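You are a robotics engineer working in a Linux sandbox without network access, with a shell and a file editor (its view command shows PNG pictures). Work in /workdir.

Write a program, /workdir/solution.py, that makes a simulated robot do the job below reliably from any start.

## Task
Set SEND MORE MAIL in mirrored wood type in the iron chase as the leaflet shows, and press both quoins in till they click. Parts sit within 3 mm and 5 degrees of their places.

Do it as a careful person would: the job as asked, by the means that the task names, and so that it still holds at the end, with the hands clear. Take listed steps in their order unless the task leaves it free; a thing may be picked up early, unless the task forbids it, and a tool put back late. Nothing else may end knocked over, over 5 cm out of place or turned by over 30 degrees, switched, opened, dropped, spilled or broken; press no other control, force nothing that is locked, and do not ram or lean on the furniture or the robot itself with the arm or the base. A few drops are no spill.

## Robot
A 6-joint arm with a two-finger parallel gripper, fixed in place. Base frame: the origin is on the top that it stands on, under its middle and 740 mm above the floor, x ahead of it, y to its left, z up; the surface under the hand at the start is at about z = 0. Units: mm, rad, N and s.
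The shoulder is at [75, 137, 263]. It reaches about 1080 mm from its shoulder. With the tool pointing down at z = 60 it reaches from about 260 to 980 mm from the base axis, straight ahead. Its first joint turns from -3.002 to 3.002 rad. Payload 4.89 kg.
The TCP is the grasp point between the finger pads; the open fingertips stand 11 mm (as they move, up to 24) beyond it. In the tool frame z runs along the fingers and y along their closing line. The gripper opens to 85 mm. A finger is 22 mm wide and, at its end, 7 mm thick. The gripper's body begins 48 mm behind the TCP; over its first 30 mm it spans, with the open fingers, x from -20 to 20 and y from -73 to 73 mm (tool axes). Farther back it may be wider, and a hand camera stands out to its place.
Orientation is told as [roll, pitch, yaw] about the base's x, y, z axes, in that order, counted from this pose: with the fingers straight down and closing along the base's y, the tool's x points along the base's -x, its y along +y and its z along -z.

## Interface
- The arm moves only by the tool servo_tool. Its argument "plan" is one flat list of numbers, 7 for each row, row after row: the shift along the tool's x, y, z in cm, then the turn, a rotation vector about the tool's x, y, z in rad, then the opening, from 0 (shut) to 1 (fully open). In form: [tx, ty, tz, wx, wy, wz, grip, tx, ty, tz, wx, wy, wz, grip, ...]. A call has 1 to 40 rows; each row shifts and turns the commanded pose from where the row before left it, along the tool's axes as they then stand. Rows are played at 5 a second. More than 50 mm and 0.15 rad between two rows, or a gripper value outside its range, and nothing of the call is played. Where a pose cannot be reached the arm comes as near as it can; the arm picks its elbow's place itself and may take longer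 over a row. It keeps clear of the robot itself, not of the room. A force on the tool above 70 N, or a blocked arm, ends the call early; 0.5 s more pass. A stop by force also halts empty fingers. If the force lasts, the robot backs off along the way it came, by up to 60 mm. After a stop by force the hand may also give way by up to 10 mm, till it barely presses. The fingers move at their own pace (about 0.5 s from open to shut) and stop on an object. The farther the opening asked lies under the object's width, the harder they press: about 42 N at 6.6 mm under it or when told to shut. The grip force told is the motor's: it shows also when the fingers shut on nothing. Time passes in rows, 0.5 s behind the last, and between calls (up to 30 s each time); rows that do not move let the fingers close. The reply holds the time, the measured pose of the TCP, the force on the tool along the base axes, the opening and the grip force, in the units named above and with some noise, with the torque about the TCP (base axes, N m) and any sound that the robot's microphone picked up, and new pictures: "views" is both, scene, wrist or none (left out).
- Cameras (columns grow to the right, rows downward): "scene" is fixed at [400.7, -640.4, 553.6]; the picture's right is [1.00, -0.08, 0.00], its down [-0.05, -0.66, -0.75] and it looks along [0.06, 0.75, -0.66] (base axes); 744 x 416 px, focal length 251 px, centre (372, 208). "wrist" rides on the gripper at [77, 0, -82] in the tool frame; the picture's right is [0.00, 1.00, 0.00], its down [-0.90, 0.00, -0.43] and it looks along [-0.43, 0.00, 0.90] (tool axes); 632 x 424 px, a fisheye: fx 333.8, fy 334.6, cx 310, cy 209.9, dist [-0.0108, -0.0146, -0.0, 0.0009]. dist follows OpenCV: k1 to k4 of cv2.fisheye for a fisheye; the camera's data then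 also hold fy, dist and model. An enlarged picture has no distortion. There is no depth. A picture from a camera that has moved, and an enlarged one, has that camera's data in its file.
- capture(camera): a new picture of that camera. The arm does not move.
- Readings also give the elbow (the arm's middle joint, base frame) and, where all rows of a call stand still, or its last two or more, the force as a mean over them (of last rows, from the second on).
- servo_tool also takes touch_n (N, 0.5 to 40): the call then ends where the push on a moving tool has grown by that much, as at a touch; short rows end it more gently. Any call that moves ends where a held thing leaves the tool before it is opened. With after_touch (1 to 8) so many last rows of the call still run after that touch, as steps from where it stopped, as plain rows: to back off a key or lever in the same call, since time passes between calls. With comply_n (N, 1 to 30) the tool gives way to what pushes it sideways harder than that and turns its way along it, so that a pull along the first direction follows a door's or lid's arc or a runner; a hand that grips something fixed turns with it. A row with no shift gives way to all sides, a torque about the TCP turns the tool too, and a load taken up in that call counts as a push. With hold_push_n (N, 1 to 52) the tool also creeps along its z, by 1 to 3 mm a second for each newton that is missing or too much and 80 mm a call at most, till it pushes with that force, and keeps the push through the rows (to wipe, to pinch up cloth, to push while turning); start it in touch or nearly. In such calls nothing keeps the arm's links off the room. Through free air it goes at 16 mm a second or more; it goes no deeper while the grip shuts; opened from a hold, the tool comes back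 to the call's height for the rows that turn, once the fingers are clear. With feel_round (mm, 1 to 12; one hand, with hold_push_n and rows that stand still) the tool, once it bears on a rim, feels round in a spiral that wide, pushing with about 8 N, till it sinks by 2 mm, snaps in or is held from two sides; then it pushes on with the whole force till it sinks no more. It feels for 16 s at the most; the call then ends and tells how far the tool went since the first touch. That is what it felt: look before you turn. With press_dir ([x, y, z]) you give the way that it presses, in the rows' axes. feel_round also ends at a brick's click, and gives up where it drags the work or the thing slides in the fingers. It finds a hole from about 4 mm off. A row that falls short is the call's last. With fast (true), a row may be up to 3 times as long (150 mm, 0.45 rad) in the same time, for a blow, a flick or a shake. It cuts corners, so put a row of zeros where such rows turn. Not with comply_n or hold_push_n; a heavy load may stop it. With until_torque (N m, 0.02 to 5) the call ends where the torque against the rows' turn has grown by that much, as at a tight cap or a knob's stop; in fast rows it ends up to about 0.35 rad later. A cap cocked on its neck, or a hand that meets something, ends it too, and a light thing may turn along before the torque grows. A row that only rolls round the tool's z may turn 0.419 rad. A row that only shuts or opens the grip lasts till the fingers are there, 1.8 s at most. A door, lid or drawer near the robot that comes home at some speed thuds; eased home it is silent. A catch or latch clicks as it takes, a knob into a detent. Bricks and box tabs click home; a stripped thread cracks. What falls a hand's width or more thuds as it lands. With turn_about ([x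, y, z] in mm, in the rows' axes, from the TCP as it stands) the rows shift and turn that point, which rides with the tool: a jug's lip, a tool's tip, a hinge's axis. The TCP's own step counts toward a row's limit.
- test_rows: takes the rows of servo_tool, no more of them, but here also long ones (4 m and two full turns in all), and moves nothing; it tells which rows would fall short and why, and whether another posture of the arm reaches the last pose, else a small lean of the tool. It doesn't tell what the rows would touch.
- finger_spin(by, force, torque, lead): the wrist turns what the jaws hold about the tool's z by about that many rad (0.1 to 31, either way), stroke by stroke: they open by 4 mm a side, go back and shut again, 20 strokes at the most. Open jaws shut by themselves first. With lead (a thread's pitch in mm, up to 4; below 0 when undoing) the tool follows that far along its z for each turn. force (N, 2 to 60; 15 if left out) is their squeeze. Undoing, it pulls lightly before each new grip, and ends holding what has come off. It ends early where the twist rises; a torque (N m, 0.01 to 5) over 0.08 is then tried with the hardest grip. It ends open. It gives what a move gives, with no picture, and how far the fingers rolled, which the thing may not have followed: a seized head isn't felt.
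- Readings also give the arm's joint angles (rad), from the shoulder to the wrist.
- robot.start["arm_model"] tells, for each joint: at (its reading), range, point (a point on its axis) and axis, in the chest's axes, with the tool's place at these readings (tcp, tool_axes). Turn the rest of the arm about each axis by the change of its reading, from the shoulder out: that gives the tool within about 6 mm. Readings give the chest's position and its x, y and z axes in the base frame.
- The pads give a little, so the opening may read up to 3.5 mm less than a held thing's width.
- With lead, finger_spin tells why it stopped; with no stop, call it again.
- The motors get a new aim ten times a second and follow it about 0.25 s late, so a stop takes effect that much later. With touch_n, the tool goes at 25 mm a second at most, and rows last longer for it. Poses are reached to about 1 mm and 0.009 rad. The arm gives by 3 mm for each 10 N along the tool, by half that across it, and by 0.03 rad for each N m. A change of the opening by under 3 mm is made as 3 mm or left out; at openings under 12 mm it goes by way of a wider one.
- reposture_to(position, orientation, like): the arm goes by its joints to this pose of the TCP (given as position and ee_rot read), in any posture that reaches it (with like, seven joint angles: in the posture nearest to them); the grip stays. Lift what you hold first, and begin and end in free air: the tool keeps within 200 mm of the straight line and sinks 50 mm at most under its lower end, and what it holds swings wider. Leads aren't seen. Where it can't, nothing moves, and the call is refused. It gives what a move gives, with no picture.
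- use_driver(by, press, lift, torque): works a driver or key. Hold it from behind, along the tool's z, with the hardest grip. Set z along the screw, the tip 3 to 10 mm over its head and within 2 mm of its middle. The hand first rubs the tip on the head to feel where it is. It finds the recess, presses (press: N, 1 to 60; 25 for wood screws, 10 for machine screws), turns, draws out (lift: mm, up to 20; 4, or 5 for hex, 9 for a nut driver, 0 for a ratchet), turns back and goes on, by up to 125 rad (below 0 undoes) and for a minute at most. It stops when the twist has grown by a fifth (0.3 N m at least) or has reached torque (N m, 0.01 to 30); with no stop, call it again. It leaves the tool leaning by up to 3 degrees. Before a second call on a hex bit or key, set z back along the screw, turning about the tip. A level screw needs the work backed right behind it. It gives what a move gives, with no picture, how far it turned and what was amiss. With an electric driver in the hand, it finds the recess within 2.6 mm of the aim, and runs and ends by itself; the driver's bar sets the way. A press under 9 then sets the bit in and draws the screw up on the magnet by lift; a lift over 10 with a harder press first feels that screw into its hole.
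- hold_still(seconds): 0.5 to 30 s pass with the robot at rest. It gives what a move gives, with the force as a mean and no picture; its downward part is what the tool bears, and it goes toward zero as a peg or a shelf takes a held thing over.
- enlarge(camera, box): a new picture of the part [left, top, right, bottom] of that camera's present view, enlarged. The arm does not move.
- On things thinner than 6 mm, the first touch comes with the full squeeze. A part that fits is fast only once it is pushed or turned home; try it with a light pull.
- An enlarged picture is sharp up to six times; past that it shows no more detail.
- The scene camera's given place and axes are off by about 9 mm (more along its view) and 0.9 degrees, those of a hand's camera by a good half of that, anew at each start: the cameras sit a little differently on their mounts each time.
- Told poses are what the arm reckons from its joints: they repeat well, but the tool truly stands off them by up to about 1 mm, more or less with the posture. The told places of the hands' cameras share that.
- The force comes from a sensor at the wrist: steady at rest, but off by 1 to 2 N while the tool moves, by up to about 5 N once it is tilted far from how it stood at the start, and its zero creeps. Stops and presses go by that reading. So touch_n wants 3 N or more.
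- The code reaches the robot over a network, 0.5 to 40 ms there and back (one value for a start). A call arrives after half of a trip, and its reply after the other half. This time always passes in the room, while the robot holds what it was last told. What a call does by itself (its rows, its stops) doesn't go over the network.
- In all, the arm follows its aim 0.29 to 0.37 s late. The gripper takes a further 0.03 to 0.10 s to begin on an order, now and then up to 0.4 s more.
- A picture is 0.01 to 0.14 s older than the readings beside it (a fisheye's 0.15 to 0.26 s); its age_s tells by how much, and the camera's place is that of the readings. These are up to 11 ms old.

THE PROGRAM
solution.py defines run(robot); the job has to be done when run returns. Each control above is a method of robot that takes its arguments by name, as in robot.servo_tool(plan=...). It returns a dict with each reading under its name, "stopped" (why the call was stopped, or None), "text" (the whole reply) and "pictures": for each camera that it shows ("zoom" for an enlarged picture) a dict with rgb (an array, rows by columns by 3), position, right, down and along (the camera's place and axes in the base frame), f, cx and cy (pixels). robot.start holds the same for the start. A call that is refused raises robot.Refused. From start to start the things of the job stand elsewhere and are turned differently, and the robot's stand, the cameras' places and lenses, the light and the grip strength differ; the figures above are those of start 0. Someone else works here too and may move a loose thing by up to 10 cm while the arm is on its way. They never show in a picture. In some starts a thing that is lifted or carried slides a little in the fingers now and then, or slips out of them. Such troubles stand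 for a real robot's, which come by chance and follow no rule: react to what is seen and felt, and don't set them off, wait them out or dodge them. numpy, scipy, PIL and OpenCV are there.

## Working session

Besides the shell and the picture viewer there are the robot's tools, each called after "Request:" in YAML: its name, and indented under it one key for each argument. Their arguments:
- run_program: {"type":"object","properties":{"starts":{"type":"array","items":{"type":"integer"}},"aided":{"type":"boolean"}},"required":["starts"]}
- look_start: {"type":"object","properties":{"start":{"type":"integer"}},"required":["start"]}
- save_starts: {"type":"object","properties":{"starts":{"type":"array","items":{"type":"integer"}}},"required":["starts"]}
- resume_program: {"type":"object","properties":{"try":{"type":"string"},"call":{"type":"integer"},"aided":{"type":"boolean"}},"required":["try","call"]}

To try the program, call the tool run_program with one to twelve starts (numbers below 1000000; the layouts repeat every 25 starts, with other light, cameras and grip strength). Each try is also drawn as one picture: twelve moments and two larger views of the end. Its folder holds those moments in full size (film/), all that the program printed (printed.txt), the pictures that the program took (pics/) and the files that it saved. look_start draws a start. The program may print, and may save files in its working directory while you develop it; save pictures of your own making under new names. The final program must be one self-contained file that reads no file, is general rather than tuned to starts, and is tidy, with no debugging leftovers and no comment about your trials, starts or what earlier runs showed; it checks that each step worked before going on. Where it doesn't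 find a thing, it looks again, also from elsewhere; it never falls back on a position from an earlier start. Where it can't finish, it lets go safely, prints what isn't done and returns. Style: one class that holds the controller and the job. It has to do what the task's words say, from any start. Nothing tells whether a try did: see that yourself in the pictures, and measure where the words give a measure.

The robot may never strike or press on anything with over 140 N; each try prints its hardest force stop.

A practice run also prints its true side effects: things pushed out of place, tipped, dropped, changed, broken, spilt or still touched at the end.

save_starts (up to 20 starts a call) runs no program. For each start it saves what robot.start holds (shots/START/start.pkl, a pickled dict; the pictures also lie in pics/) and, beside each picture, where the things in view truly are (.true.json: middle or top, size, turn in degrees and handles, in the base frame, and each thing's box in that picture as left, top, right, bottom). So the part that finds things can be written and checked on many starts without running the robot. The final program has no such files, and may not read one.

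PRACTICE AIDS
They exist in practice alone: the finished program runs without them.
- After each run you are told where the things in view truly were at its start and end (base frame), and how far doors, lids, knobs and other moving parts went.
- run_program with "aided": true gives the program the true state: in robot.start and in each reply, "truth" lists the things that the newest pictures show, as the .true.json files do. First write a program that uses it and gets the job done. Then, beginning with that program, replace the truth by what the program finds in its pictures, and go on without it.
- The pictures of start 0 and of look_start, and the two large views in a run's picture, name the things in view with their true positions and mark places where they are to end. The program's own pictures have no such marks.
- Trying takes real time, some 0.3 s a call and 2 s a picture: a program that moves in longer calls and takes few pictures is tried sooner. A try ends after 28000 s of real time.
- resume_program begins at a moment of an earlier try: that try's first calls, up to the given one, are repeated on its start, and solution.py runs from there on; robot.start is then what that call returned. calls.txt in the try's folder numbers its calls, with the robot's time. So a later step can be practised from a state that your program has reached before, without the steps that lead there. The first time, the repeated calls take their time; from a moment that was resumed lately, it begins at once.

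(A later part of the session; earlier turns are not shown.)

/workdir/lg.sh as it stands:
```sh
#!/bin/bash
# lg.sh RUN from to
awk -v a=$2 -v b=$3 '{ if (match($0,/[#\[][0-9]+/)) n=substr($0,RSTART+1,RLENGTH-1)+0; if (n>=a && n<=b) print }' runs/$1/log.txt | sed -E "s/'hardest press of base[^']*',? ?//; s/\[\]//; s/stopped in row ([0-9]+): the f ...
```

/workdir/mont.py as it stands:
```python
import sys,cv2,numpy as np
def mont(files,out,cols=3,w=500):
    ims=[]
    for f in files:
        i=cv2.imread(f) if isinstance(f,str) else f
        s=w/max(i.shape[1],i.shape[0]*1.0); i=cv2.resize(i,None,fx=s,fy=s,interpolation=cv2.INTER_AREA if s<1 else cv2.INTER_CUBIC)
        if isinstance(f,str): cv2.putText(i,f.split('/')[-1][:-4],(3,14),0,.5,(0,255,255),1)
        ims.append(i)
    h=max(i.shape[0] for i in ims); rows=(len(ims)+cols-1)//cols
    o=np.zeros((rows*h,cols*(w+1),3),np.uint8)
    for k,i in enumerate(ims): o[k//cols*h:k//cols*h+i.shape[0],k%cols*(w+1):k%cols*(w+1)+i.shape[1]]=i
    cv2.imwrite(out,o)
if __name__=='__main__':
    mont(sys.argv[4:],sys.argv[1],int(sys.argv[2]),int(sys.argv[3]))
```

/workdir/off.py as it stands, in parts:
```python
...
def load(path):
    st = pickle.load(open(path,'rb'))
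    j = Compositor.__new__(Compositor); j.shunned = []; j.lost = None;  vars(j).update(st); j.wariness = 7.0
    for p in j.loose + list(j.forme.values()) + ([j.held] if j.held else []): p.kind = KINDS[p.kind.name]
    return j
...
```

```bash
cd /workdir && cat st.py sd.py off.py | head -120
```

```text
# st.py dumps... -> v/a.png : views of study dumps with the fitted part drawn, and the material map
from off import *
from mont import mont
PAL = dict(table=(90, 120, 90), grey=(160, 160, 160), wood=(40, 140, 230), dark=(40, 20, 60), pale=(170, 230, 250), red=(30, 30, 200), brass=(0, 255, 255))
def fat(d):
    v = Record(**d); v.rgb = v.rgb.astype(np.float32); v.free = np.unpackbits(v.free)[:v.shape[0]*v.shape[1]].reshape(v.shape) > 0; return v
def overlay(v, parts, col=(0,255,0)):
    im = v.rgb.astype(np.uint8)[:, :, ::-1].copy()
    for p in parts:
        for c, a, h in boxes_of(p):
            q = project(v, c + corners(h) @ a.T)
            for i in range(8):
                for b in (1, 2, 4):
                    if not i & b: cv2.line(im, tuple(np.rint(q[i]*8).astype(int).tolist()), tuple(np.rint(q[i|b]*8).astype(int).tolist()), col, 1, cv2.LINE_AA, 3)
    return im
def matmap(v, place, size):
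    c = make_canvas(v, place, size, FINE_STEP, v.axes); names = list(PAL)
    return np.array([PAL[n] for n in names], np.uint8)[np.argmax([c.matches[n] for n in names], 0)] * c.seen[..., None].astype(np.uint8)
if __name__ == '__main__':
    ims = []
    for f in sys.argv[1:]:
        d = pickle.load(open(f, 'rb')); vs = [fat(v) for v in d.get('views', [d.get('view')])]; p = d['part'] or d['guess']
        ims += [overlay(v, [p]) for v in vs] + [matmap(v, p.centre, 2 * p.kind.radius + 50) for v in vs]
    mont(ims, 'v/a.png', 6, 260)
import sys,pickle,glob,cv2,numpy as np
from mont import mont
ims=[]
for f in sys.argv[3:]:
    d=pickle.load(open(f,'rb')); im=d['view']['rgb'][:,:,::-1].copy(); im=cv2.resize(im,(500,int(500*im.shape[0]/im.shape[1])))
    cv2.putText(im,f.split('/')[-1][:-4],(3,16),0,.6,(0,255,255),1); ims.append(im)
mont(ims,'v/a.png',int(sys.argv[1]),int(sys.argv[2]))
import pickle, time, sys, numpy as np
import main as M
from main import *
np.set_printoptions(suppress=True, precision=1, linewidth=200)
def load(path):
    st = pickle.load(open(path,'rb'))
    j = Compositor.__new__(Compositor); j.shunned = []; j.lost = None;  vars(j).update(st); j.wariness = 7.0
    for p in j.loose + list(j.forme.values()) + ([j.held] if j.held else []): p.kind = KINDS[p.kind.name]
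    return j
def draw(j, poses=(), size=800, scale=0.55, name=None):
    im = np.full((size,size,3),255,np.uint8)
    def P(p): p=np.asarray(p); return np.stack([size*0.2+p[...,0]*scale, size/2-p[...,1]*scale],-1).astype(np.int32)
    def box(c,a,h,col): cv2.polylines(im,[cv2.convexHull(P(c+corners(h)@a.T))],True,col,1,cv2.LINE_AA)
    for b in j.fixtures(): box(*b,(0,0,0))
    for p in j.loose+list(j.forme.values()):
        box(*boxes_of(p)[0],(0,0,200)); cv2.putText(im,p.kind.name[:3],tuple(int(v) for v in P(p.centre)+[8,-8]),0,0.4,(0,100,0),1,cv2.LINE_AA)
    for s in j.stands:
        box(s.centre+s.axes@[0,STAND_DEPTH/2,0],s.axes,np.array([STAND_HALF_WIDTH,STAND_DEPTH/2,1]),(200,0,0))
        cv2.line(im,*[tuple(int(v) for v in P(s.centre+s.axes@[x,STAND_LEAN,0])) for x in (-210,210)],(200,0,200),2)
    for pos,ax in poses:
        c,r,w = arm_balls(pos[None],ax[None])
        d = j.stand_distance(c[0])-r
        for cc,rr,dd in zip(c[0],r,d): cv2.circle(im,tuple(int(v) for v in P(cc)),int(rr*scale),(0,0,255) if dd<5 else (180,180,180),1)
    return im
def loadview(f, mount=np.zeros(6)):
    import dv
    c=dv.load(f); j=Compositor.__new__(Compositor); j.mount=mount; j.tint=None
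    v=j.view_from(c,False); return remounted(v,mount)
```

```bash
cd /workdir && python3 sd.py 3 500 runs/031_start0/d0486_insp.pkl runs/031_start0/d0510_insp.pkl runs/031_start0/d0518_check.pkl runs/031_start0/d0520_insp.pkl runs/031_start0/d0525_insp.pkl runs/031_start0/d0535_insp.pkl
```

```text
(no output)
```

View /workdir/v/a.png

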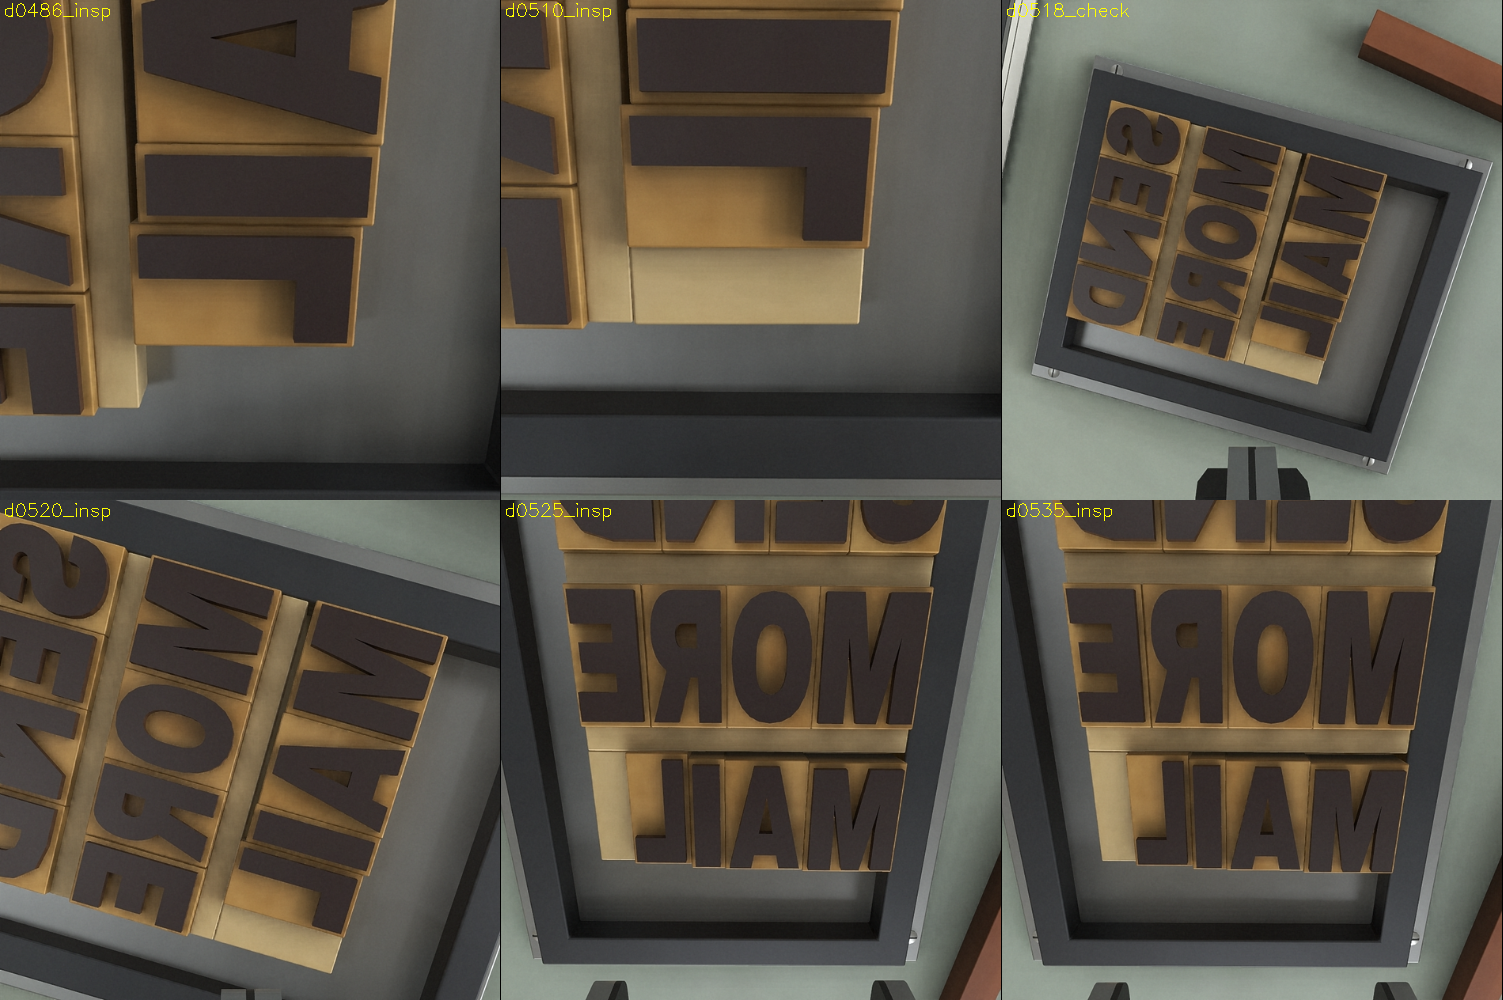

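```bash
cd /workdir && ./lg.sh 031_start1 577 690 190 | grep -v 'capture\|enlarge'
```

```text
[577] INSPECT side strip off [-0.7 0.4 0. ] yaw 0.0 q 0.97
[577] FILL 16 foot strip
[577] grip foot strip at [198.6 -111.4 8. ] up [0. 0. 1.] yaw 108.8 q 0.90 (array([-5.6, 0. , 0. , 20.6]), 0.0, np.float64(31.0), None) 0.0s
 #578 t989 rows16 [198.7 -110.9 90.8] F [-0.6, 0.0, 0.6] op 30.8 0.0 
[579] note foot strip at [199.7 -113.3 8. ] up [0. 0. 1.] yaw 108.4 q 0.97
 #580 t990 rows1 [199.2 -112.8 62.5] F [-0.1, 0.0, 0.0] op 30.8 0.1 
 #581 t992 rows6 T [199.6 -113. 35.5] F [-0.1, 0.2, -0.1] op 30.8 0.0 
 #582 t993 rows1 [199.6 -112.9 35.4] F [-0.4, 0.2, 0.3] op 16.7 41.0 
 #583 t994 rows2 [199.6 -113. 35.4] F [-0.2, 0.3, 0.2] op 16.7 41.0 
 #584 t995 rows3 [199.9 -112.7 71.6] F [-0.3, 0.1, -0.2] op 16.7 40.8 
 #585 t999 rows15 [-0.4 -73.8 76.2] F [-0.2, -0.1, 0.4] op 16.7 40.9 
 #586 t1000 rows1 [-0.3 -74. 72.1] F [0.1, -0.4, -0.1] op 16.7 40.7 
 #587 t1001 rows1 [-0.3 -74. 61.4] F [0.0, -0.3, 0.0] op 16.7 40.6 
 #588 t1003 rows7 T [-0.1 -73.8 47.8] F [-0.3, 0.1, -0.2] op 16.7 40.3 
 #589 t1004 rows1 [-0.3 -73.6 53.8] F [2.0, 1.9, -1.8] op 16.7 40.7 
 #590 t1006 rows7 T [-0.1 -61.9 54.7] F [1.2, -0.5, -0.5] op 16.7 41.0 ['STOP7
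 #591 t1007 rows1 [-0.8 -61.9 54.5] F [0.1, 0.0, -0.1] op 20.9 0.1 
 #592 t1008 rows2 [-0.8 -61.9 54.5] F [0.2, -0.1, 0.0] op 20.9 0.0 
 #593 t1009 rows2 [-0.8 -61.4 64.6] F [-0.4, -0.3, 0.0] op 20.9 0.1 
 #594 t1011 rows5 [-0.2 -80. 61.2] F [-0.3, -0.2, 0.0] op 0.0 41.3 
 #595 t1013 rows5 T [0. -79.9 41.8] F [-0.4, 0.1, 0.3] op 0.0 42.3 
 #596 t1015 rows6 T [-0.3 -76.3 41.7] F [0.7, -1.6, -0.2] op 0.0 41.5 ['STOP5
 #597 t1016 rows1 [0.3 -78.9 41.4] F [-0.5, -0.2, 0.1] op 0.0 41.5 
 #598 t1016 rows1 [-0.3 -78.9 61.2] F [-0.2, -0.2, -0.5] op 0.0 42.0 
[598] short -0.2
[598] FILL 17 quoin
[598] grip quoin at [427.5 -32.1 9. ] up [0. 1. 0.] yaw 5.8 q 0.85 None 0.4s
[598] DRAG [419.6 -26.1 40.2] [-64.7 26.8 0. ] [8. 37.2 0. -90. ]
 #599 t1031 rows18 [419.1 -24.1 76.9] F [0.1, -0.3, 0.7] op 0.0 41.8 
 #600 t1032 rows6 T [419.6 -26. 47.5] F [0.5, 0.2, 0.4] op 0.0 41.4 
 #601 t1034 rows6 T [419.6 -26.3 40.1] F [1.1, 0.0, 1.3] op 0.0 41.2 ['STOP6
 #602 t1035 rows1 [419.6 -26.2 40.1] F [0.4, 0.1, 2.8] op 0.0 41.5 
 #603 t1039 rows18 T [354.8 -0.9 40. ] F [2.0, 0.3, 2.9] op 0.0 41.5 
 #604 t1040 rows2 [354.6 0.2 90. ] F [0.6, 0.2, 0.2] op 0.0 42.0 
[604] note quoin at [362.9 -5.3 9. ] up [0. 1. 0.] yaw 5.8 q 0.85
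[605] note quoin at [361.9 -7.2 9. ] up [0. 1. 0.] yaw 7.0 q 0.89
[605] grip quoin at [361.9 -7.2 9. ] up [0. 1. 0.] yaw 7.0 q 0.89 (array([9. , 8.2, -8.8, -133.6]), np.float64(0.20943951023931626), np.float64(50.0), array([210. , -17.4, 26.5])) 0.6s
 #606 t1046 rows16 [360.4 4.7 79.6] F [-0.3, -0.6, 0.0] op 50.4 0.1 
[607] note quoin at [361.1 -7.1 9. ] up [0. 1. 0.] yaw 5.8 q 0.86
 #608 t1046 rows1 [360.7 -1.3 52.7] F [0.4, 0.3, -0.2] op 50.4 0.0 
 #609 t1048 rows6 T [361.4 -6.7 26.2] F [0.2, 0.2, 0.0] op 50.4 0.1 
 #610 t1050 rows1 [361.4 -6.7 26.5] F [-0.3, -0.5, 0.6] op 36.0 50.9 
 #611 t1051 rows2 [361.4 -6.7 26.5] F [-0.3, -0.2, 0.2] op 36.0 51.2 
 #612 t1053 rows3 [361.1 -6.7 62.3] F [0.2, 0.4, -1.1] op 36.0 51.5 
 #613 t1055 rows10 [210. -17.7 61.8] F [0.1, -0.1, -1.0] op 36.0 50.9 
 #614 t1057 rows6 T [209.8 -17.5 35. ] F [0.2, 0.1, -0.8] op 36.0 51.2 
 #615 t1059 rows6 T [210.3 -18. 26.4] F [0.5, 0.1, 0.5] op 36.0 51.1 ['STOP6
 #616 t1060 rows1 [210.3 -18. 26.3] F [0.3, -0.1, -0.3] op 50.0 0.0 
 #617 t1061 rows2 [210.3 -18. 26.3] F [0.4, -0.1, -0.2] op 50.0 0.1 
[617] note quoin at [210.2 -18.4 9. ] up [-0. 1. 0.] yaw -22.3 q 0.00
 #618 t1063 rows4 [214.4 -7.5 79.8] F [0.1, -0.4, -0.6] op 50.0 0.1 
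[618] grip quoin at [210.2 -18.4 9. ] up [-0. 1. 0.] yaw -22.3 q 0.00 (array([-10.9, -23.4, 30.8, -130.1]), np.float64(0.9075712110342383), np.float64(50.0), array([-193.7, -80.7, 24.6])) 0.
 #619 t1067 rows16 [190.3 -66.6 70.1] F [-1.6, 0.5, 1.6] op 50.0 0.0 
[620] note quoin at [210.7 -17.4 9. ] up [-0. 1. 0.] yaw -22.3 q 0.74
 #621 t1068 rows1 [197.8 -49.5 47.8] F [-1.3, 0.4, 1.5] op 50.0 0.0 
 #622 t1070 rows6 T [204.9 -34.2 27.1] F [-1.5, 0.7, 1.5] op 50.0 0.1 
 #623 t1071 rows1 [204.9 -34.3 27.2] F [-1.0, 0.5, 1.7] op 36.0 41.7 
 #624 t1072 rows2 [204.9 -34.3 27.2] F [-1.1, 0.8, 1.9] op 36.0 41.7 
 #625 t1073 rows3 [204. -33.9 62.7] F [-1.5, 0.5, 0.6] op 36.0 42.0 
 #626 t1079 rows25 [-193.2 -83. 60.1] F [0.0, -0.2, -2.2] op 36.0 41.9 
 #627 t1081 rows6 T [-194.5 -80.3 33.5] F [0.5, -0.5, -2.4] op 36.0 42.6 
 #628 t1083 rows6 T [-194.4 -80.7 25.3] F [-0.1, 0.0, -1.4] op 36.0 41.5 ['STOP6
 #629 t1084 rows1 [-194.4 -80.7 25.2] F [-0.1, 0.0, -1.9] op 50.0 0.0 
 #630 t1085 rows2 [-194.4 -80.7 25.3] F [0.0, -0.4, -1.7] op 50.0 0.1 
[630] note quoin at [-211.2 -87.7 7. ] up [0. 0. 1.] yaw -67.4 q 0.00
 #631 t1086 rows4 [-154. -63.5 59.5] F [0.3, -0.2, -1.9] op 50.0 0.1 
[631] grip quoin at [-211.2 -87.7 7. ] up [0. 0. 1.] yaw -67.4 q 0.00 (array([-35.5, 0. , 0. , -13.1]), 0.0, np.float64(32.0), None) 0.0s
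 #632 t1092 rows26 [-211.3 -87.8 96.3] F [-0.2, 0.4, -0.1] op 32.0 0.0 
[633] note quoin at [-211.1 -87.7 7. ] up [0. 0. 1.] yaw -67.4 q 0.64
 #634 t1093 rows1 [-211.4 -87.1 68.5] F [0.2, 0.4, 0.6] op 32.0 0.1 
 #635 t1095 rows6 T [-211.3 -87.5 40.8] F [0.0, 0.3, 0.5] op 32.0 0.0 
 #636 t1096 rows1 [-211.2 -87.4 40.9] F [-0.6, 0.5, 1.0] op 12.1 46.1 
 #637 t1098 rows2 [-211.3 -87.5 40.9] F [-0.6, 0.3, 0.8] op 12.1 45.6 
 #638 t1099 rows3 [-211.3 -87.3 77.4] F [-0.4, 0.3, -0.9] op 12.1 46.6 
 #639 t1103 rows15 [32.4 -78.5 82.2] F [0.0, 0.0, -0.1] op 12.1 46.2 
 #640 t1104 rows1 [32.6 -80.8 78.1] F [-0.4, 0.1, -0.3] op 12.1 46.9 
 #641 t1104 rows1 [32.7 -81. 67.1] F [-0.4, 0.1, -0.3] op 12.1 46.0 
 #642 t1107 rows8 T [32.6 -80.7 51.4] F [0.1, 0.3, -0.3] op 12.1 45.7 
 #643 t1108 rows1 [32.6 -80.7 51.2] F [0.1, 0.5, 0.6] op 16.0 0.0 
 #644 t1109 rows2 [32.5 -80.6 51.1] F [0.1, 0.4, 0.6] op 16.0 0.0 
 #645 t1110 rows2 [32.8 -80.7 64.8] F [-0.4, 0.2, 0.0] op 16.0 0.1 
 #646 t1112 rows6 [88.2 -79.7 76.9] F [-0.1, -0.1, 0.2] op 16.0 0.0 
[647] INSPECT quoin off [-0.8 -1.6 0. ] yaw 4.6 q 0.7
 #648 t1114 rows5 [88.2 -79.7 76.9] F [-0.3, -0.3, 0.1] op 16.0 0.0 
[649] INSPECT quoin off [-0.8 -1.6 0. ] yaw 4.6 q 0.7
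 #650 t1116 rows5 [88.2 -79.7 76.9] F [-0.1, -0.1, 0.1] op 16.0 0.0 
[651] INSPECT quoin off [-0.8 -1.6 0. ] yaw 4.6 q 0.69
 #652 t1118 rows5 [88.2 -79.7 76.9] F [-0.3, -0.2, 0.0] op 16.0 0.1 
[653] INSPECT quoin off [-0.8 -1.6 0. ] yaw 4.6 q 0.69
[653] TROUBLE the quoin does not sit in its slot
 #654 t1119 rows3 [88.2 -79.7 76.9] F [-0.2, -0.1, -0.1] op 16.0 0.0 
[654] FILL 17 quoin
 #655 t1123 rows17 [110.5 -53.2 343.6] F [0.0, 0.0, -0.7] op 85.1 0.0 
 #660 t1129 rows20 [102.3 -85.3 137.4] F [-0.4, 0.2, 0.6] op 85.1 0.1 
 #662 t1133 rows15 [118. -2.4 99.6] F [0.7, -0.2, -0.9] op 85.1 0.0 
 #664 t1139 rows24 [84.5 -57.8 136.8] F [0.2, 0.4, -0.1] op 85.1 0.1 
[665] STUDY quoin at [76.2 -83.8 21. ] up [0. 0. -1.] yaw 73.6 q 0.99 -> quoin at [33.5 -96.8 15. ] up [-0. 1. -0.] yaw -177.4 q 0.77 False 
[665] note quoin at [33.5 -96.8 15. ] up [-0. 1. -0.] yaw -177.4 q 0.77
[665] grip quoin at [33.5 -96.8 15. ] up [-0. 1. -0.] yaw -177.4 q 0.77 None 0.7s
[665] DRAG [33.5 -96.8 48.4] [12. 0. 0.] [-15.1 0. 0. -60.1]
 #666 t1148 rows8 [34.2 -97.1 84.4] F [-0.5, 0.5, 0.3] op 0.0 41.7 
 #667 t1150 rows6 T [34.1 -97.6 56.2] F [-0.3, 0.3, 0.3] op 0.0 40.9 
 #668 t1152 rows6 T [34.4 -97.5 46.2] F [0.2, 0.1, 1.4] op 0.0 41.8 ['STOP6
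 #669 t1153 rows1 [34.3 -97.2 46.3] F [1.6, -1.6, 2.2] op 0.0 41.5 
 #670 t1154 rows3 T [34.7 -97.5 46.3] F [0.9, -0.1, 1.3] op 0.0 41.3 ['STOP2
 #671 t1155 rows2 [34.2 -97.1 96.1] F [-0.1, 0.2, 0.2] op 0.0 41.6 
[671] note quoin at [45.5 -96.8 15. ] up [-0. 1. -0.] yaw -177.4 q 0.77
[672] note quoin at [35.8 -94.4 15. ] up [-0. 1. -0.] yaw -178.6 q 0.77
[672] grip quoin at [35.8 -94.4 15. ] up [-0. 1. -0.] yaw -178.6 q 0.77 None 0.7s
[672] DRAG [35.8 -94.4 48.4] [-70. -0. 0.] [-14.8 0. 0. -59.8]
 #673 t1164 rows5 [35.6 -94.5 84.5] F [0.1, -0.1, 0.5] op 0.0 41.1 
 #674 t1166 rows6 T [35.8 -94.8 56.2] F [-0.1, 0.4, 0.5] op 0.0 42.4 
 #675 t1167 rows6 T [35.9 -95. 48.8] F [-0.1, -0.2, 1.3] op 0.0 41.9 ['STOP6
 #676 t1168 rows1 [35.9 -95. 48.8] F [-0.3, 0.0, 2.9] op 0.0 41.5 
 #677 t1172 rows18 T [-34.6 -95.3 47.6] F [0.0, 0.5, 0.2] op 0.0 42.0 
 #678 t1174 rows2 [-34.7 -94.7 98.4] F [-0.1, -0.1, 0.2] op 0.0 41.6 
[678] note quoin at [-34.2 -94.4 15. ] up [-0. 1. -0.] yaw -178.6 q 0.77
[679] note quoin at [-42.5 -98.6 15. ] up [-0. 1. -0.] yaw 179.0 q 0.70
[679] grip quoin at [-42.5 -98.6 15. ] up [-0. 1. -0.] yaw 179.0 q 0.70 None 0.7s
[679] DRAG [-42.5 -98.6 48.4] [-61.2 -147.8 0. ] [-20.8 0. 0. -65.8]
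 #680 t1177 rows5 [-42.2 -98.9 84. ] F [-0.3, 0.5, 0.3] op 0.0 41.6 
 #681 t1179 rows6 T [-42. -98.8 55.8] F [-0.4, 0.1, 0.8] op 0.0 41.9 
 #682 t1181 rows6 T [-42.3 -99.1 46.2] F [-0.3, 0.5, 0.9] op 0.0 41.9 ['STOP6
 #683 t1182 rows1 [-42.3 -99.1 46.2] F [-0.7, 0.4, 3.0] op 0.0 42.1 
 #684 t1183 rows40 T [-42.6 -100.3 46.2] F [0.1, -0.6, 1.2] op 0.0 41.7 ['STOP3
 #685 t1184 rows2 [-42.8 -99.5 95.9] F [-0.2, 0.2, 0.0] op 0.0 41.9 
[685] note quoin at [-103.8 -246.4 15. ] up [-0. 1. -0.] yaw 179.0 q 0.70
[686] TROUBLE the quoin is no longer where it was
 #687 t1185 rows3 [-42.8 -99.6 95.9] F [0.0, 0.0, -0.1] op 0.0 42.0 
[687] FILL 17 quoin
 #688 t1189 rows14 [-31. -219.5 343. ] F [-0.6, 0.3, -0.4] op 85.1 0.0 
```

```bash
cd /workdir && ./lg.sh 031_start4 612 732 170 | grep -v 'capture\|enlarge'; ls runs/031_start1 runs/031_start4 | grep 'd0[5-7]' | tr '\n' ' '
```

```text
 #612 t1049 rows1 T [-43.2 -27. 48. ] F [-0.2, -1.2, 3.0] op 0.0 40.5 
 #613 t1050 rows2 [-42.6 -26.7 97.7] F [-0.1, 0.3, -0.7] op 0.0 41.0 
 #614 t1053 rows11 [-53.7 -13.4 193.4] F [0.3, 0.9, 0.2] op 0.0 40.3 
[615] check 0 S [-0.8 0.2] 0.76
[615] check 1 E [-0.2 0.8] 0.8
[615] check 2 N [-0.8 0.1] 0.81
[615] check 3 D [-0.6 0.3] 0.81
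[615] check 4 reglet [-0.8 0.6] 0.84
[615] check 5 M [-0.8 -0.8] 0.76
[615] check 6 O [-0.8 -0.1] 0.87
[615] check 7 R [-0.8 -0. ] 0.78
[615] check 8 E [-0.4 -0.4] 0.74
[615] check 9 reglet [-0.7 -2.1] 0.72
[615] check 10 M [-0.1 -0.5] 0.74
[615] check 11 A [-0.4 -0.6] 0.86
[615] check 12 I [-0.8 -0. ] 0.76
[615] check 13 L [-1. -0.] 0.79
[615] check 14 spacer [-0.8 4.7] 0.88
[615] FILL 15 side strip
[615] grip side strip at [352.8 -49.2 8. ] up [0. 0. 1.] yaw 3.9 q 0.87 (array([-38.4, 0. , 0. , -42.3]), 0.0, np.float64(31.0), None) 0.0s
 #616 t1058 rows23 [354.6 -77.7 90.2] F [0.0, 0.6, 0.7] op 30.8 0.1 
[617] note side strip at [352.2 -49.6 8. ] up [0. 0. 1.] yaw 3.6 q 0.90
 #618 t1060 rows1 [353.6 -77.2 62.4] F [0.1, 0.7, 0.1] op 30.8 0.0 
 #619 t1061 rows6 T [353.6 -77.3 35.6] F [-0.2, 0.5, 0.6] op 30.8 0.1 
 #620 t1062 rows1 [353.6 -77.3 35.6] F [0.0, 0.7, 0.6] op 16.8 39.2 
 #621 t1064 rows2 [353.6 -77.3 35.6] F [0.1, 0.7, 0.5] op 16.8 39.9 
 #622 t1065 rows3 [353.9 -77. 71.5] F [-0.1, 0.8, -0.4] op 16.8 39.0 
 #623 t1068 rows15 [-56.9 -18.8 76.3] F [0.0, 1.0, -0.1] op 16.8 39.7 
 #624 t1069 rows1 [-57.2 -18.6 72.4] F [-0.5, 0.9, 0.2] op 16.8 39.4 
 #625 t1070 rows1 [-56.9 -18.7 66.3] F [-0.2, 0.6, 0.0] op 16.8 39.0 
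 #626 t1073 rows9 T [-57. -18.8 48.3] F [-0.1, 0.5, 0.1] op 16.8 39.1 
 #627 t1074 rows1 [-57. -18.8 48.2] F [-0.2, 0.8, 0.5] op 20.8 0.1 
 #628 t1075 rows2 [-57. -18.8 48.2] F [0.0, 0.6, 0.3] op 20.8 0.0 
 #629 t1076 rows2 [-56.9 -18.7 65. ] F [0.1, 0.5, -0.3] op 20.8 0.0 
 #630 t1080 rows17 [-52.9 -72.3 61. ] F [-0.1, 0.5, 0.3] op 0.0 40.6 
 #631 t1082 rows5 T [-53.1 -72.6 41.9] F [-0.1, 0.7, 0.2] op 0.0 40.1 
 #632 t1085 rows11 T [-52.9 -59.2 41.4] F [1.9, 0.5, -0.2] op 0.0 40.1 ['STOP11
 #633 t1086 rows1 [-53.1 -62. 41.4] F [0.0, 0.7, 0.2] op 0.0 40.5 
 #634 t1087 rows1 [-53.2 -61.8 61.2] F [-0.1, 0.3, 0.0] op 0.0 40.1 
[634] short -0.3
 #635 t1089 rows8 [-2. 18.8 139.4] F [0.4, 0.6, -0.1] op 0.0 40.3 
[636] INSPECT side strip off [-0.4 0.6 0. ] yaw 0.0 q 0.98
[636] FILL 16 foot strip
[636] grip foot strip at [87.3 -222.4 8. ] up [0. 0. 1.] yaw -9.1 q 0.94 (array([-49.2, 0. , 0. , -130.1]), 0.0, np.float64(31.0), None) 0.0s
 #637 t1092 rows12 [87. -222.2 91. ] F [-0.2, 0.7, 0.5] op 30.8 0.0 
[638] note foot strip at [87. -222.3 8. ] up [0. 0. 1.] yaw -9.0 q 0.98
 #639 t1093 rows1 [86.8 -222.6 62.5] F [0.2, 0.7, 0.5] op 30.8 0.0 
 #640 t1095 rows6 T [86.4 -222.9 35.5] F [0.0, 0.9, 0.4] op 30.8 0.1 
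 #641 t1096 rows1 [86.4 -222.9 35.4] F [0.2, 0.8, 0.2] op 16.8 39.3 
 #642 t1097 rows2 [86.4 -222.9 35.4] F [-0.1, 0.7, 0.6] op 16.8 39.2 
 #643 t1099 rows3 [86.6 -222.5 71.8] F [-0.1, 0.5, -0.6] op 16.8 39.0 
 #644 t1101 rows9 [-0.1 -73. 75.9] F [0.5, 0.7, -0.1] op 16.8 38.9 
 #645 t1102 rows1 [-0.3 -73.4 72.5] F [0.3, 1.0, 0.1] op 16.8 39.5 
 #646 t1103 rows1 [-0.3 -73.2 61.2] F [0.0, 0.7, 0.5] op 16.8 39.0 
 #647 t1105 rows7 T [-0.5 -73.5 48.4] F [0.3, 0.7, 0.1] op 16.8 39.3 
 #648 t1106 rows1 [-0.3 -73.4 54.2] F [-0.1, 0.7, -0.8] op 16.8 38.7 
 #649 t1108 rows7 T [-0.3 -61.7 54.2] F [1.0, 0.7, -0.7] op 16.8 39.5 ['STOP7
 #650 t1109 rows1 [-0.3 -61.7 54.2] F [0.6, 0.7, -0.3] op 20.8 0.0 
 #651 t1110 rows2 [-0.2 -61.7 54.2] F [0.5, 0.8, -0.1] op 20.8 0.1 
 #652 t1111 rows2 [-0.2 -61.6 64.7] F [0.2, 1.0, -0.1] op 20.8 0.0 
 #653 t1113 rows5 [0.3 -79.9 61.6] F [0.2, 0.6, 0.3] op 0.0 39.7 
 #654 t1115 rows5 T [0.3 -80.1 47. ] F [0.1, 1.0, 1.6] op 0.0 40.1 ['STOP5
 #655 t1116 rows1 [0.6 -79.7 60.8] F [0.0, 0.9, -0.3] op 0.0 40.3 
[655] short None
[655] DRAG [-0. -71.7 46.4] [-0. 8. 0.] [-65.9 0. 0. -155.9]
 #656 t1118 rows5 [0.1 -72.4 82.9] F [0.1, 0.7, 0.0] op 0.0 40.6 
 #657 t1120 rows6 T [0.1 -72. 53.3] F [0.3, 0.6, 0.7] op 0.0 40.7 
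 #658 t1122 rows6 T [0.1 -72. 47. ] F [0.0, 0.6, 1.2] op 0.0 40.0 ['STOP5
 #659 t1123 rows1 [0.1 -72. 47. ] F [-0.5, 1.2, 3.6] op 0.0 39.9 
 #660 t1124 rows3 T [-0.1 -63.7 46.2] F [0.2, 0.6, 0.3] op 0.0 40.2 
 #661 t1125 rows2 [0.1 -63.4 96.9] F [-0.1, 0.6, 0.1] op 0.0 40.2 
 #662 t1127 rows5 [0. -80.2 61.2] F [0.1, 0.9, 0.6] op 0.0 39.7 
 #663 t1128 rows5 T [-0.2 -80.4 46.9] F [0.2, 0.5, 1.3] op 0.0 40.5 ['STOP5
 #664 t1129 rows1 [0. -80.2 60.9] F [0.0, 0.5, 0.0] op 0.0 39.9 
[664] short None
[664] DRAG [-0. -71.7 46.4] [-0. 8. 0.] [-65.9 0. 0. -155.9]
 #665 t1132 rows5 [-0.2 -71.6 83. ] F [0.2, 0.8, 0.2] op 0.0 40.2 
 #666 t1134 rows6 T [-0.1 -71.8 53.4] F [-0.2, 0.6, 0.7] op 0.0 40.4 
 #667 t1135 rows6 T [-0.1 -71.8 47. ] F [0.1, 0.6, 1.4] op 0.0 40.2 ['STOP5
 #668 t1136 rows1 [-0.1 -71.8 47. ] F [-0.3, 1.2, 3.7] op 0.0 40.3 
 #669 t1137 rows3 T [0.2 -63.9 46.1] F [0.5, 0.3, 1.0] op 0.0 40.3 
 #670 t1138 rows2 [0.6 -63.6 96.9] F [0.2, 1.0, -0.3] op 0.0 40.0 
 #671 t1140 rows5 [-0.3 -79.7 61. ] F [-0.2, 0.8, 0.4] op 0.0 40.5 
 #672 t1142 rows5 T [-0.6 -79.8 46.9] F [0.3, 0.5, 1.4] op 0.0 39.9 ['STOP5
 #673 t1143 rows1 [0. -79.7 61. ] F [0.0, 0.2, 0.2] op 0.0 40.3 
[673] short None
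[673] DRAG [-0. -71.7 46.4] [-0. 8. 0.] [-65.9 0. 0. -155.9]
 #674 t1145 rows5 [-0.2 -71.8 82.6] F [0.1, 0.5, 0.0] op 0.0 40.4 
 #675 t1147 rows6 T [-0.3 -72. 54.1] F [0.2, 0.9, 0.7] op 0.0 40.6 
 #676 t1149 rows6 T [-0.3 -71.9 47. ] F [-0.5, 0.6, 1.7] op 0.0 39.6 ['STOP6
 #677 t1150 rows1 [-0.3 -71.9 47. ] F [-0.5, 1.1, 3.6] op 0.0 40.0 
 #678 t1151 rows3 T [-0.7 -64.1 46.5] F [0.5, 0.8, 1.8] op 0.0 40.1 
 #679 t1152 rows2 [0.3 -63.5 96.5] F [0.1, 0.5, 0.0] op 0.0 40.2 
 #680 t1154 rows5 [-0.1 -79.8 61.4] F [0.0, 0.6, 0.6] op 0.0 40.4 
 #681 t1155 rows5 T [-0.4 -79.7 46.9] F [0.1, 0.4, 1.5] op 0.0 40.2 ['STOP5
 #682 t1156 rows1 [-0.3 -79.6 60.8] F [-0.1, 0.4, 0.1] op 0.0 40.4 
[682] short None
[682] DRAG [-0. -71.7 46.4] [-0. 8. 0.] [-65.9 0. 0. -155.9]
 #683 t1158 rows5 [-0.2 -71.8 82.6] F [0.2, 0.6, 0.6] op 0.0 39.9 
 #684 t1160 rows6 T [-0.3 -71.9 53.8] F [0.3, 0.6, 0.5] op 0.0 40.7 
 #685 t1162 rows6 T [-0.3 -72. 47.1] F [0.3, 0.5, 1.5] op 0.0 40.1 ['STOP6
 #686 t1163 rows1 [-0.3 -72. 47.1] F [-0.2, 1.3, 3.5] op 0.0 40.3 
 #687 t1164 rows3 T [0. -64.1 46.7] F [-0.1, 0.1, 2.0] op 0.0 39.8 
 #688 t1165 rows2 [0.1 -63.6 97.2] F [0.0, 0.4, 0.1] op 0.0 39.6 
[688] TROUBLE the foot strip does not lie against the type
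 #689 t1167 rows3 [-0.1 -63.6 97.2] F [-0.4, 0.6, 0.0] op 0.0 40.6 
[689] FILL 16 foot strip
 #690 t1170 rows13 [47.3 -55.1 345.6] F [0.2, 0.0, -0.2] op 85.2 0.0 
 #698 t1175 rows11 [-195.5 -14.3 345.7] F [0.5, 0.9, 0.0] op 85.2 0.1 
 #702 t1182 rows26 [247. 83.5 346. ] F [-0.1, 0.3, 0.8] op 85.2 0.0 
 #708 t1189 rows25 [-389.8 123.2 345. ] F [-0.2, 0.4, 0.1] op 85.2 0.1 
 #711 t1196 rows25 [313.7 -285.7 346.6] F [-0.2, 0.1, 0.0] op 85.2 0.0 
 #719 t1206 rows23 [46.9 -161.5 146.1] F [0.4, 0.0, 0.4] op 85.2 0.0 
 #721 t1213 rows32 [20.4 -65.9 178.7] F [0.7, 0.4, 0.1] op 85.2 0.0 
 #723 t1217 rows13 [-106.8 -68.9 146.8] F [-0.8, 1.6, 0.9] op 85.2 0.1 
[724] STUDY foot strip at [-6.2 -74.6 14.5] up [0. 1. 0.] yaw -1.8 q 0.75 -> foot strip at [-0.1 -78.2 19.7] up [-0. 0.5 0.9] yaw 0.2 q 0.96 True TRUE letter i [-5. -31.8
[724] note foot strip at [-0.1 -78.2 19.7] up [-0. 0.5 0.9] yaw 0.2 q 0.96
[724] grip foot strip at [-0.1 -78.2 19.7] up [-0. 0.5 0.9] yaw 0.2 q 0.96 None 0.0s
[724] DRAG [0.1 -82.3 51. ] [0. 12. 0.] [-65. 0. 0. -20.]
 #725 t1224 rows13 [0.3 -82.7 87.1] F [0.0, 0.9, 0.7] op 0.0 40.5 
 #726 t1226 rows6 T [0.2 -82.8 58.3] F [-0.4, 0.2, 0.9] op 0.0 40.6 
 #727 t1228 rows6 T [0.4 -82.6 47.4] F [0.1, 0.5, 0.7] op 0.0 40.1 ['STOP6
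 #728 t1229 rows1 [0.3 -82.6 47.4] F [0.1, 1.2, 3.2] op 0.0 39.8 
 #729 t1230 rows4 T [0.5 -71.6 46.9] F [1.4, 0.1, 2.6] op 0.0 40.0 
 #730 t1232 rows2 [0.4 -70.7 97.1] F [-0.1, 0.5, 0.0] op 0.0 39.8 
[730] note foot strip at [-0.1 -66.2 19.7] up [-0. 0.5 0.9] yaw 0.2 q 0.96
[730] TROUBLE the foot strip has to be looked at anew
 #731 t1233 rows3 [0.5 -70.8 96.9] F [-0.5, 0.2, -0.2] op 0.0 40.3 
[731] FILL 16 foot strip
 #732 t1236 rows14 [-53.9 -114.4 346.4] F [-0.2, 0.9, 0.7] op 84.8 0.1 
d0502_insp.pkl d0524_insp.pkl d0547_insp.pkl d0555_check.pkl d0577_insp.pkl d0647_insp.pkl d0649_insp.pkl d0651_insp.pkl d0653_insp.pkl d0653_lose.pkl d0665_study.pkl d0686_lose.pkl d0712_study.pkl d0726_lose.pkl d0741_study.pkl d0755_lose.pkl d0766_study.pkl d0771_study.pkl d0518_insp.pkl d0541_insp.pkl d0563_insp.pkl d0585_insp.pkl d0607_insp.pkl d0615_check.pkl d0636_insp.pkl d0688_lose.pkl d0724_study.pkl d0730_lose.pkl d0765_study.pkl d0782_study.pkl d0788_study.pkl 
```

```bash
cd /workdir && python3 - <<'E'
import pickle,cv2,numpy as np
from mont import mont
ims=[]
for f in ['runs/031_start1/d0647_insp.pkl','runs/031_start1/d0665_study.pkl','runs/031_start4/d0724_study.pkl']:
    d=pickle.load(open(f,'rb'))
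    for v in d.get('views',[d.get('view')]):
        im=v['rgb'][:,:,::-1].copy(); im=cv2.resize(im,(400,int(400*im.shape[0]/im.shape[1])))
        cv2.putText(im,f.split('/')[-1][:-4],(3,16),0,.6,(0,255,255),1); ims.append(im)
mont(ims,'v/a.png',4,400)
E
```

```text
(no output)
```

View /workdir/v/a.png

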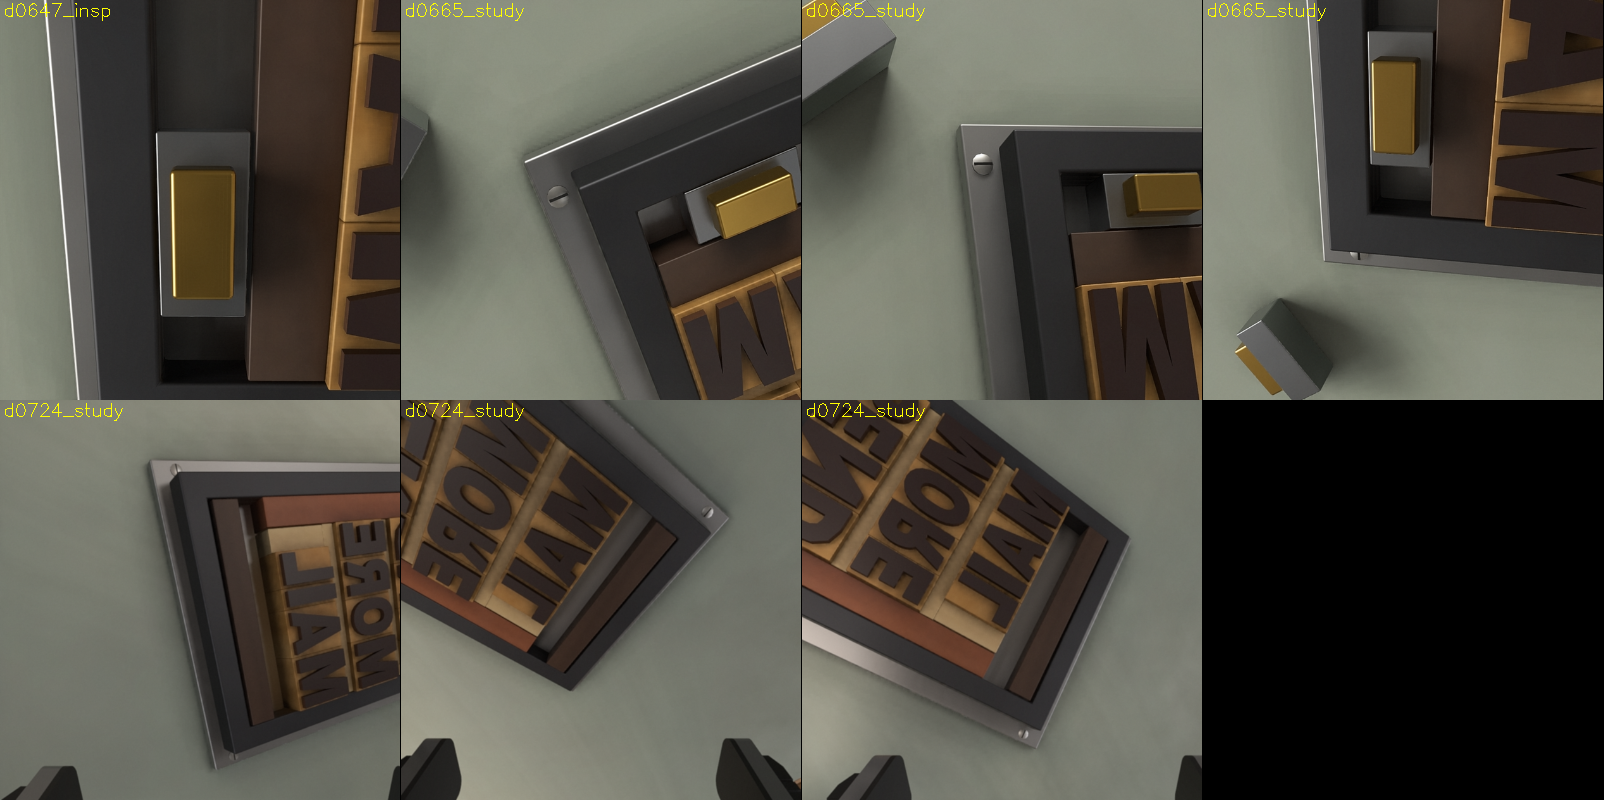

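```bash
cd /workdir && for f in runs/0[23]*/log.txt; do grep -n -B3 -A0 'left the\|leaves\|slipped\|thud' $f | sed "s#^#${f:5:10} #" | cut -c1-210; done | grep -v 'capture\|enlarge' | head -60
```

```text
020_start0 195-   #375 t571 rows1  [-409.3 -205.6   34.6] F [-0.2, -1.0, 2.2] op 42.0 41.0 
020_start0 196-   #376 t572 rows2  [-409.3 -205.5   34.6] F [-0.2, -0.3, 2.9] op 42.0 41.3 
020_start0 197-   #377 t573 rows3  [-408.6 -205.6   69.9] F [-0.3, -0.7, -0.6] op 42.0 40.8 
020_start0 198:   #378 t576 rows17  [-59.  -79.6  75.5] F [-0.7, -1.2, -0.4] op 34.0 0.2 ['stopped in row 12: the held thing left the tool; the commanded pose is now the measured one']
031_start2 592-   #474 t743 rows1  [-299.9   24.1   34.4] F [0.4, 0.0, 3.8] op 42.0 36.7 
031_start2 593-   #475 t744 rows2  [-299.8   24.1   34.4] F [-0.3, 0.3, 3.5] op 42.0 36.1 
031_start2 594-   #476 t746 rows3  [-299.7   24.5   69.7] F [0.6, -0.1, -0.6] op 42.0 37.2 
031_start2 595:   #477 t750 rows26  [-138.8  -27.6   75.4] F [0.0, -0.3, -0.4] op 33.2 0.1 ['stopped in row 19: the held thing left the tool; the commanded pose is now the measured one']
031_start2 596:[477] TROUBLE the arm was stopped on its way: stopped in row 19: the held thing left the tool; the commanded pose is now the measured one
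031_start4 460-   #365 t636 rows6 T [-177.3 -159.2   34.2] F [0.0, -0.1, 0.7] op 56.8 0.1 
031_start4 461-   #366 t637 rows1  [-177.3 -159.2   34.2] F [0.1, 0.1, 0.8] op 42.0 40.8 
031_start4 462-   #367 t638 rows2  [-177.3 -159.2   34.2] F [0.2, 0.2, 0.8] op 42.0 40.6 
031_start4 463:   #368 t640 rows3  [-177.2 -159.4   69.9] F [-0.2, 0.1, 0.3] op 32.8 0.0 ['stopped in row 3: the held thing left the tool; the commanded pose is now the measured one']
031_start4 464:[368] TROUBLE the R slipped out of the fingers
```

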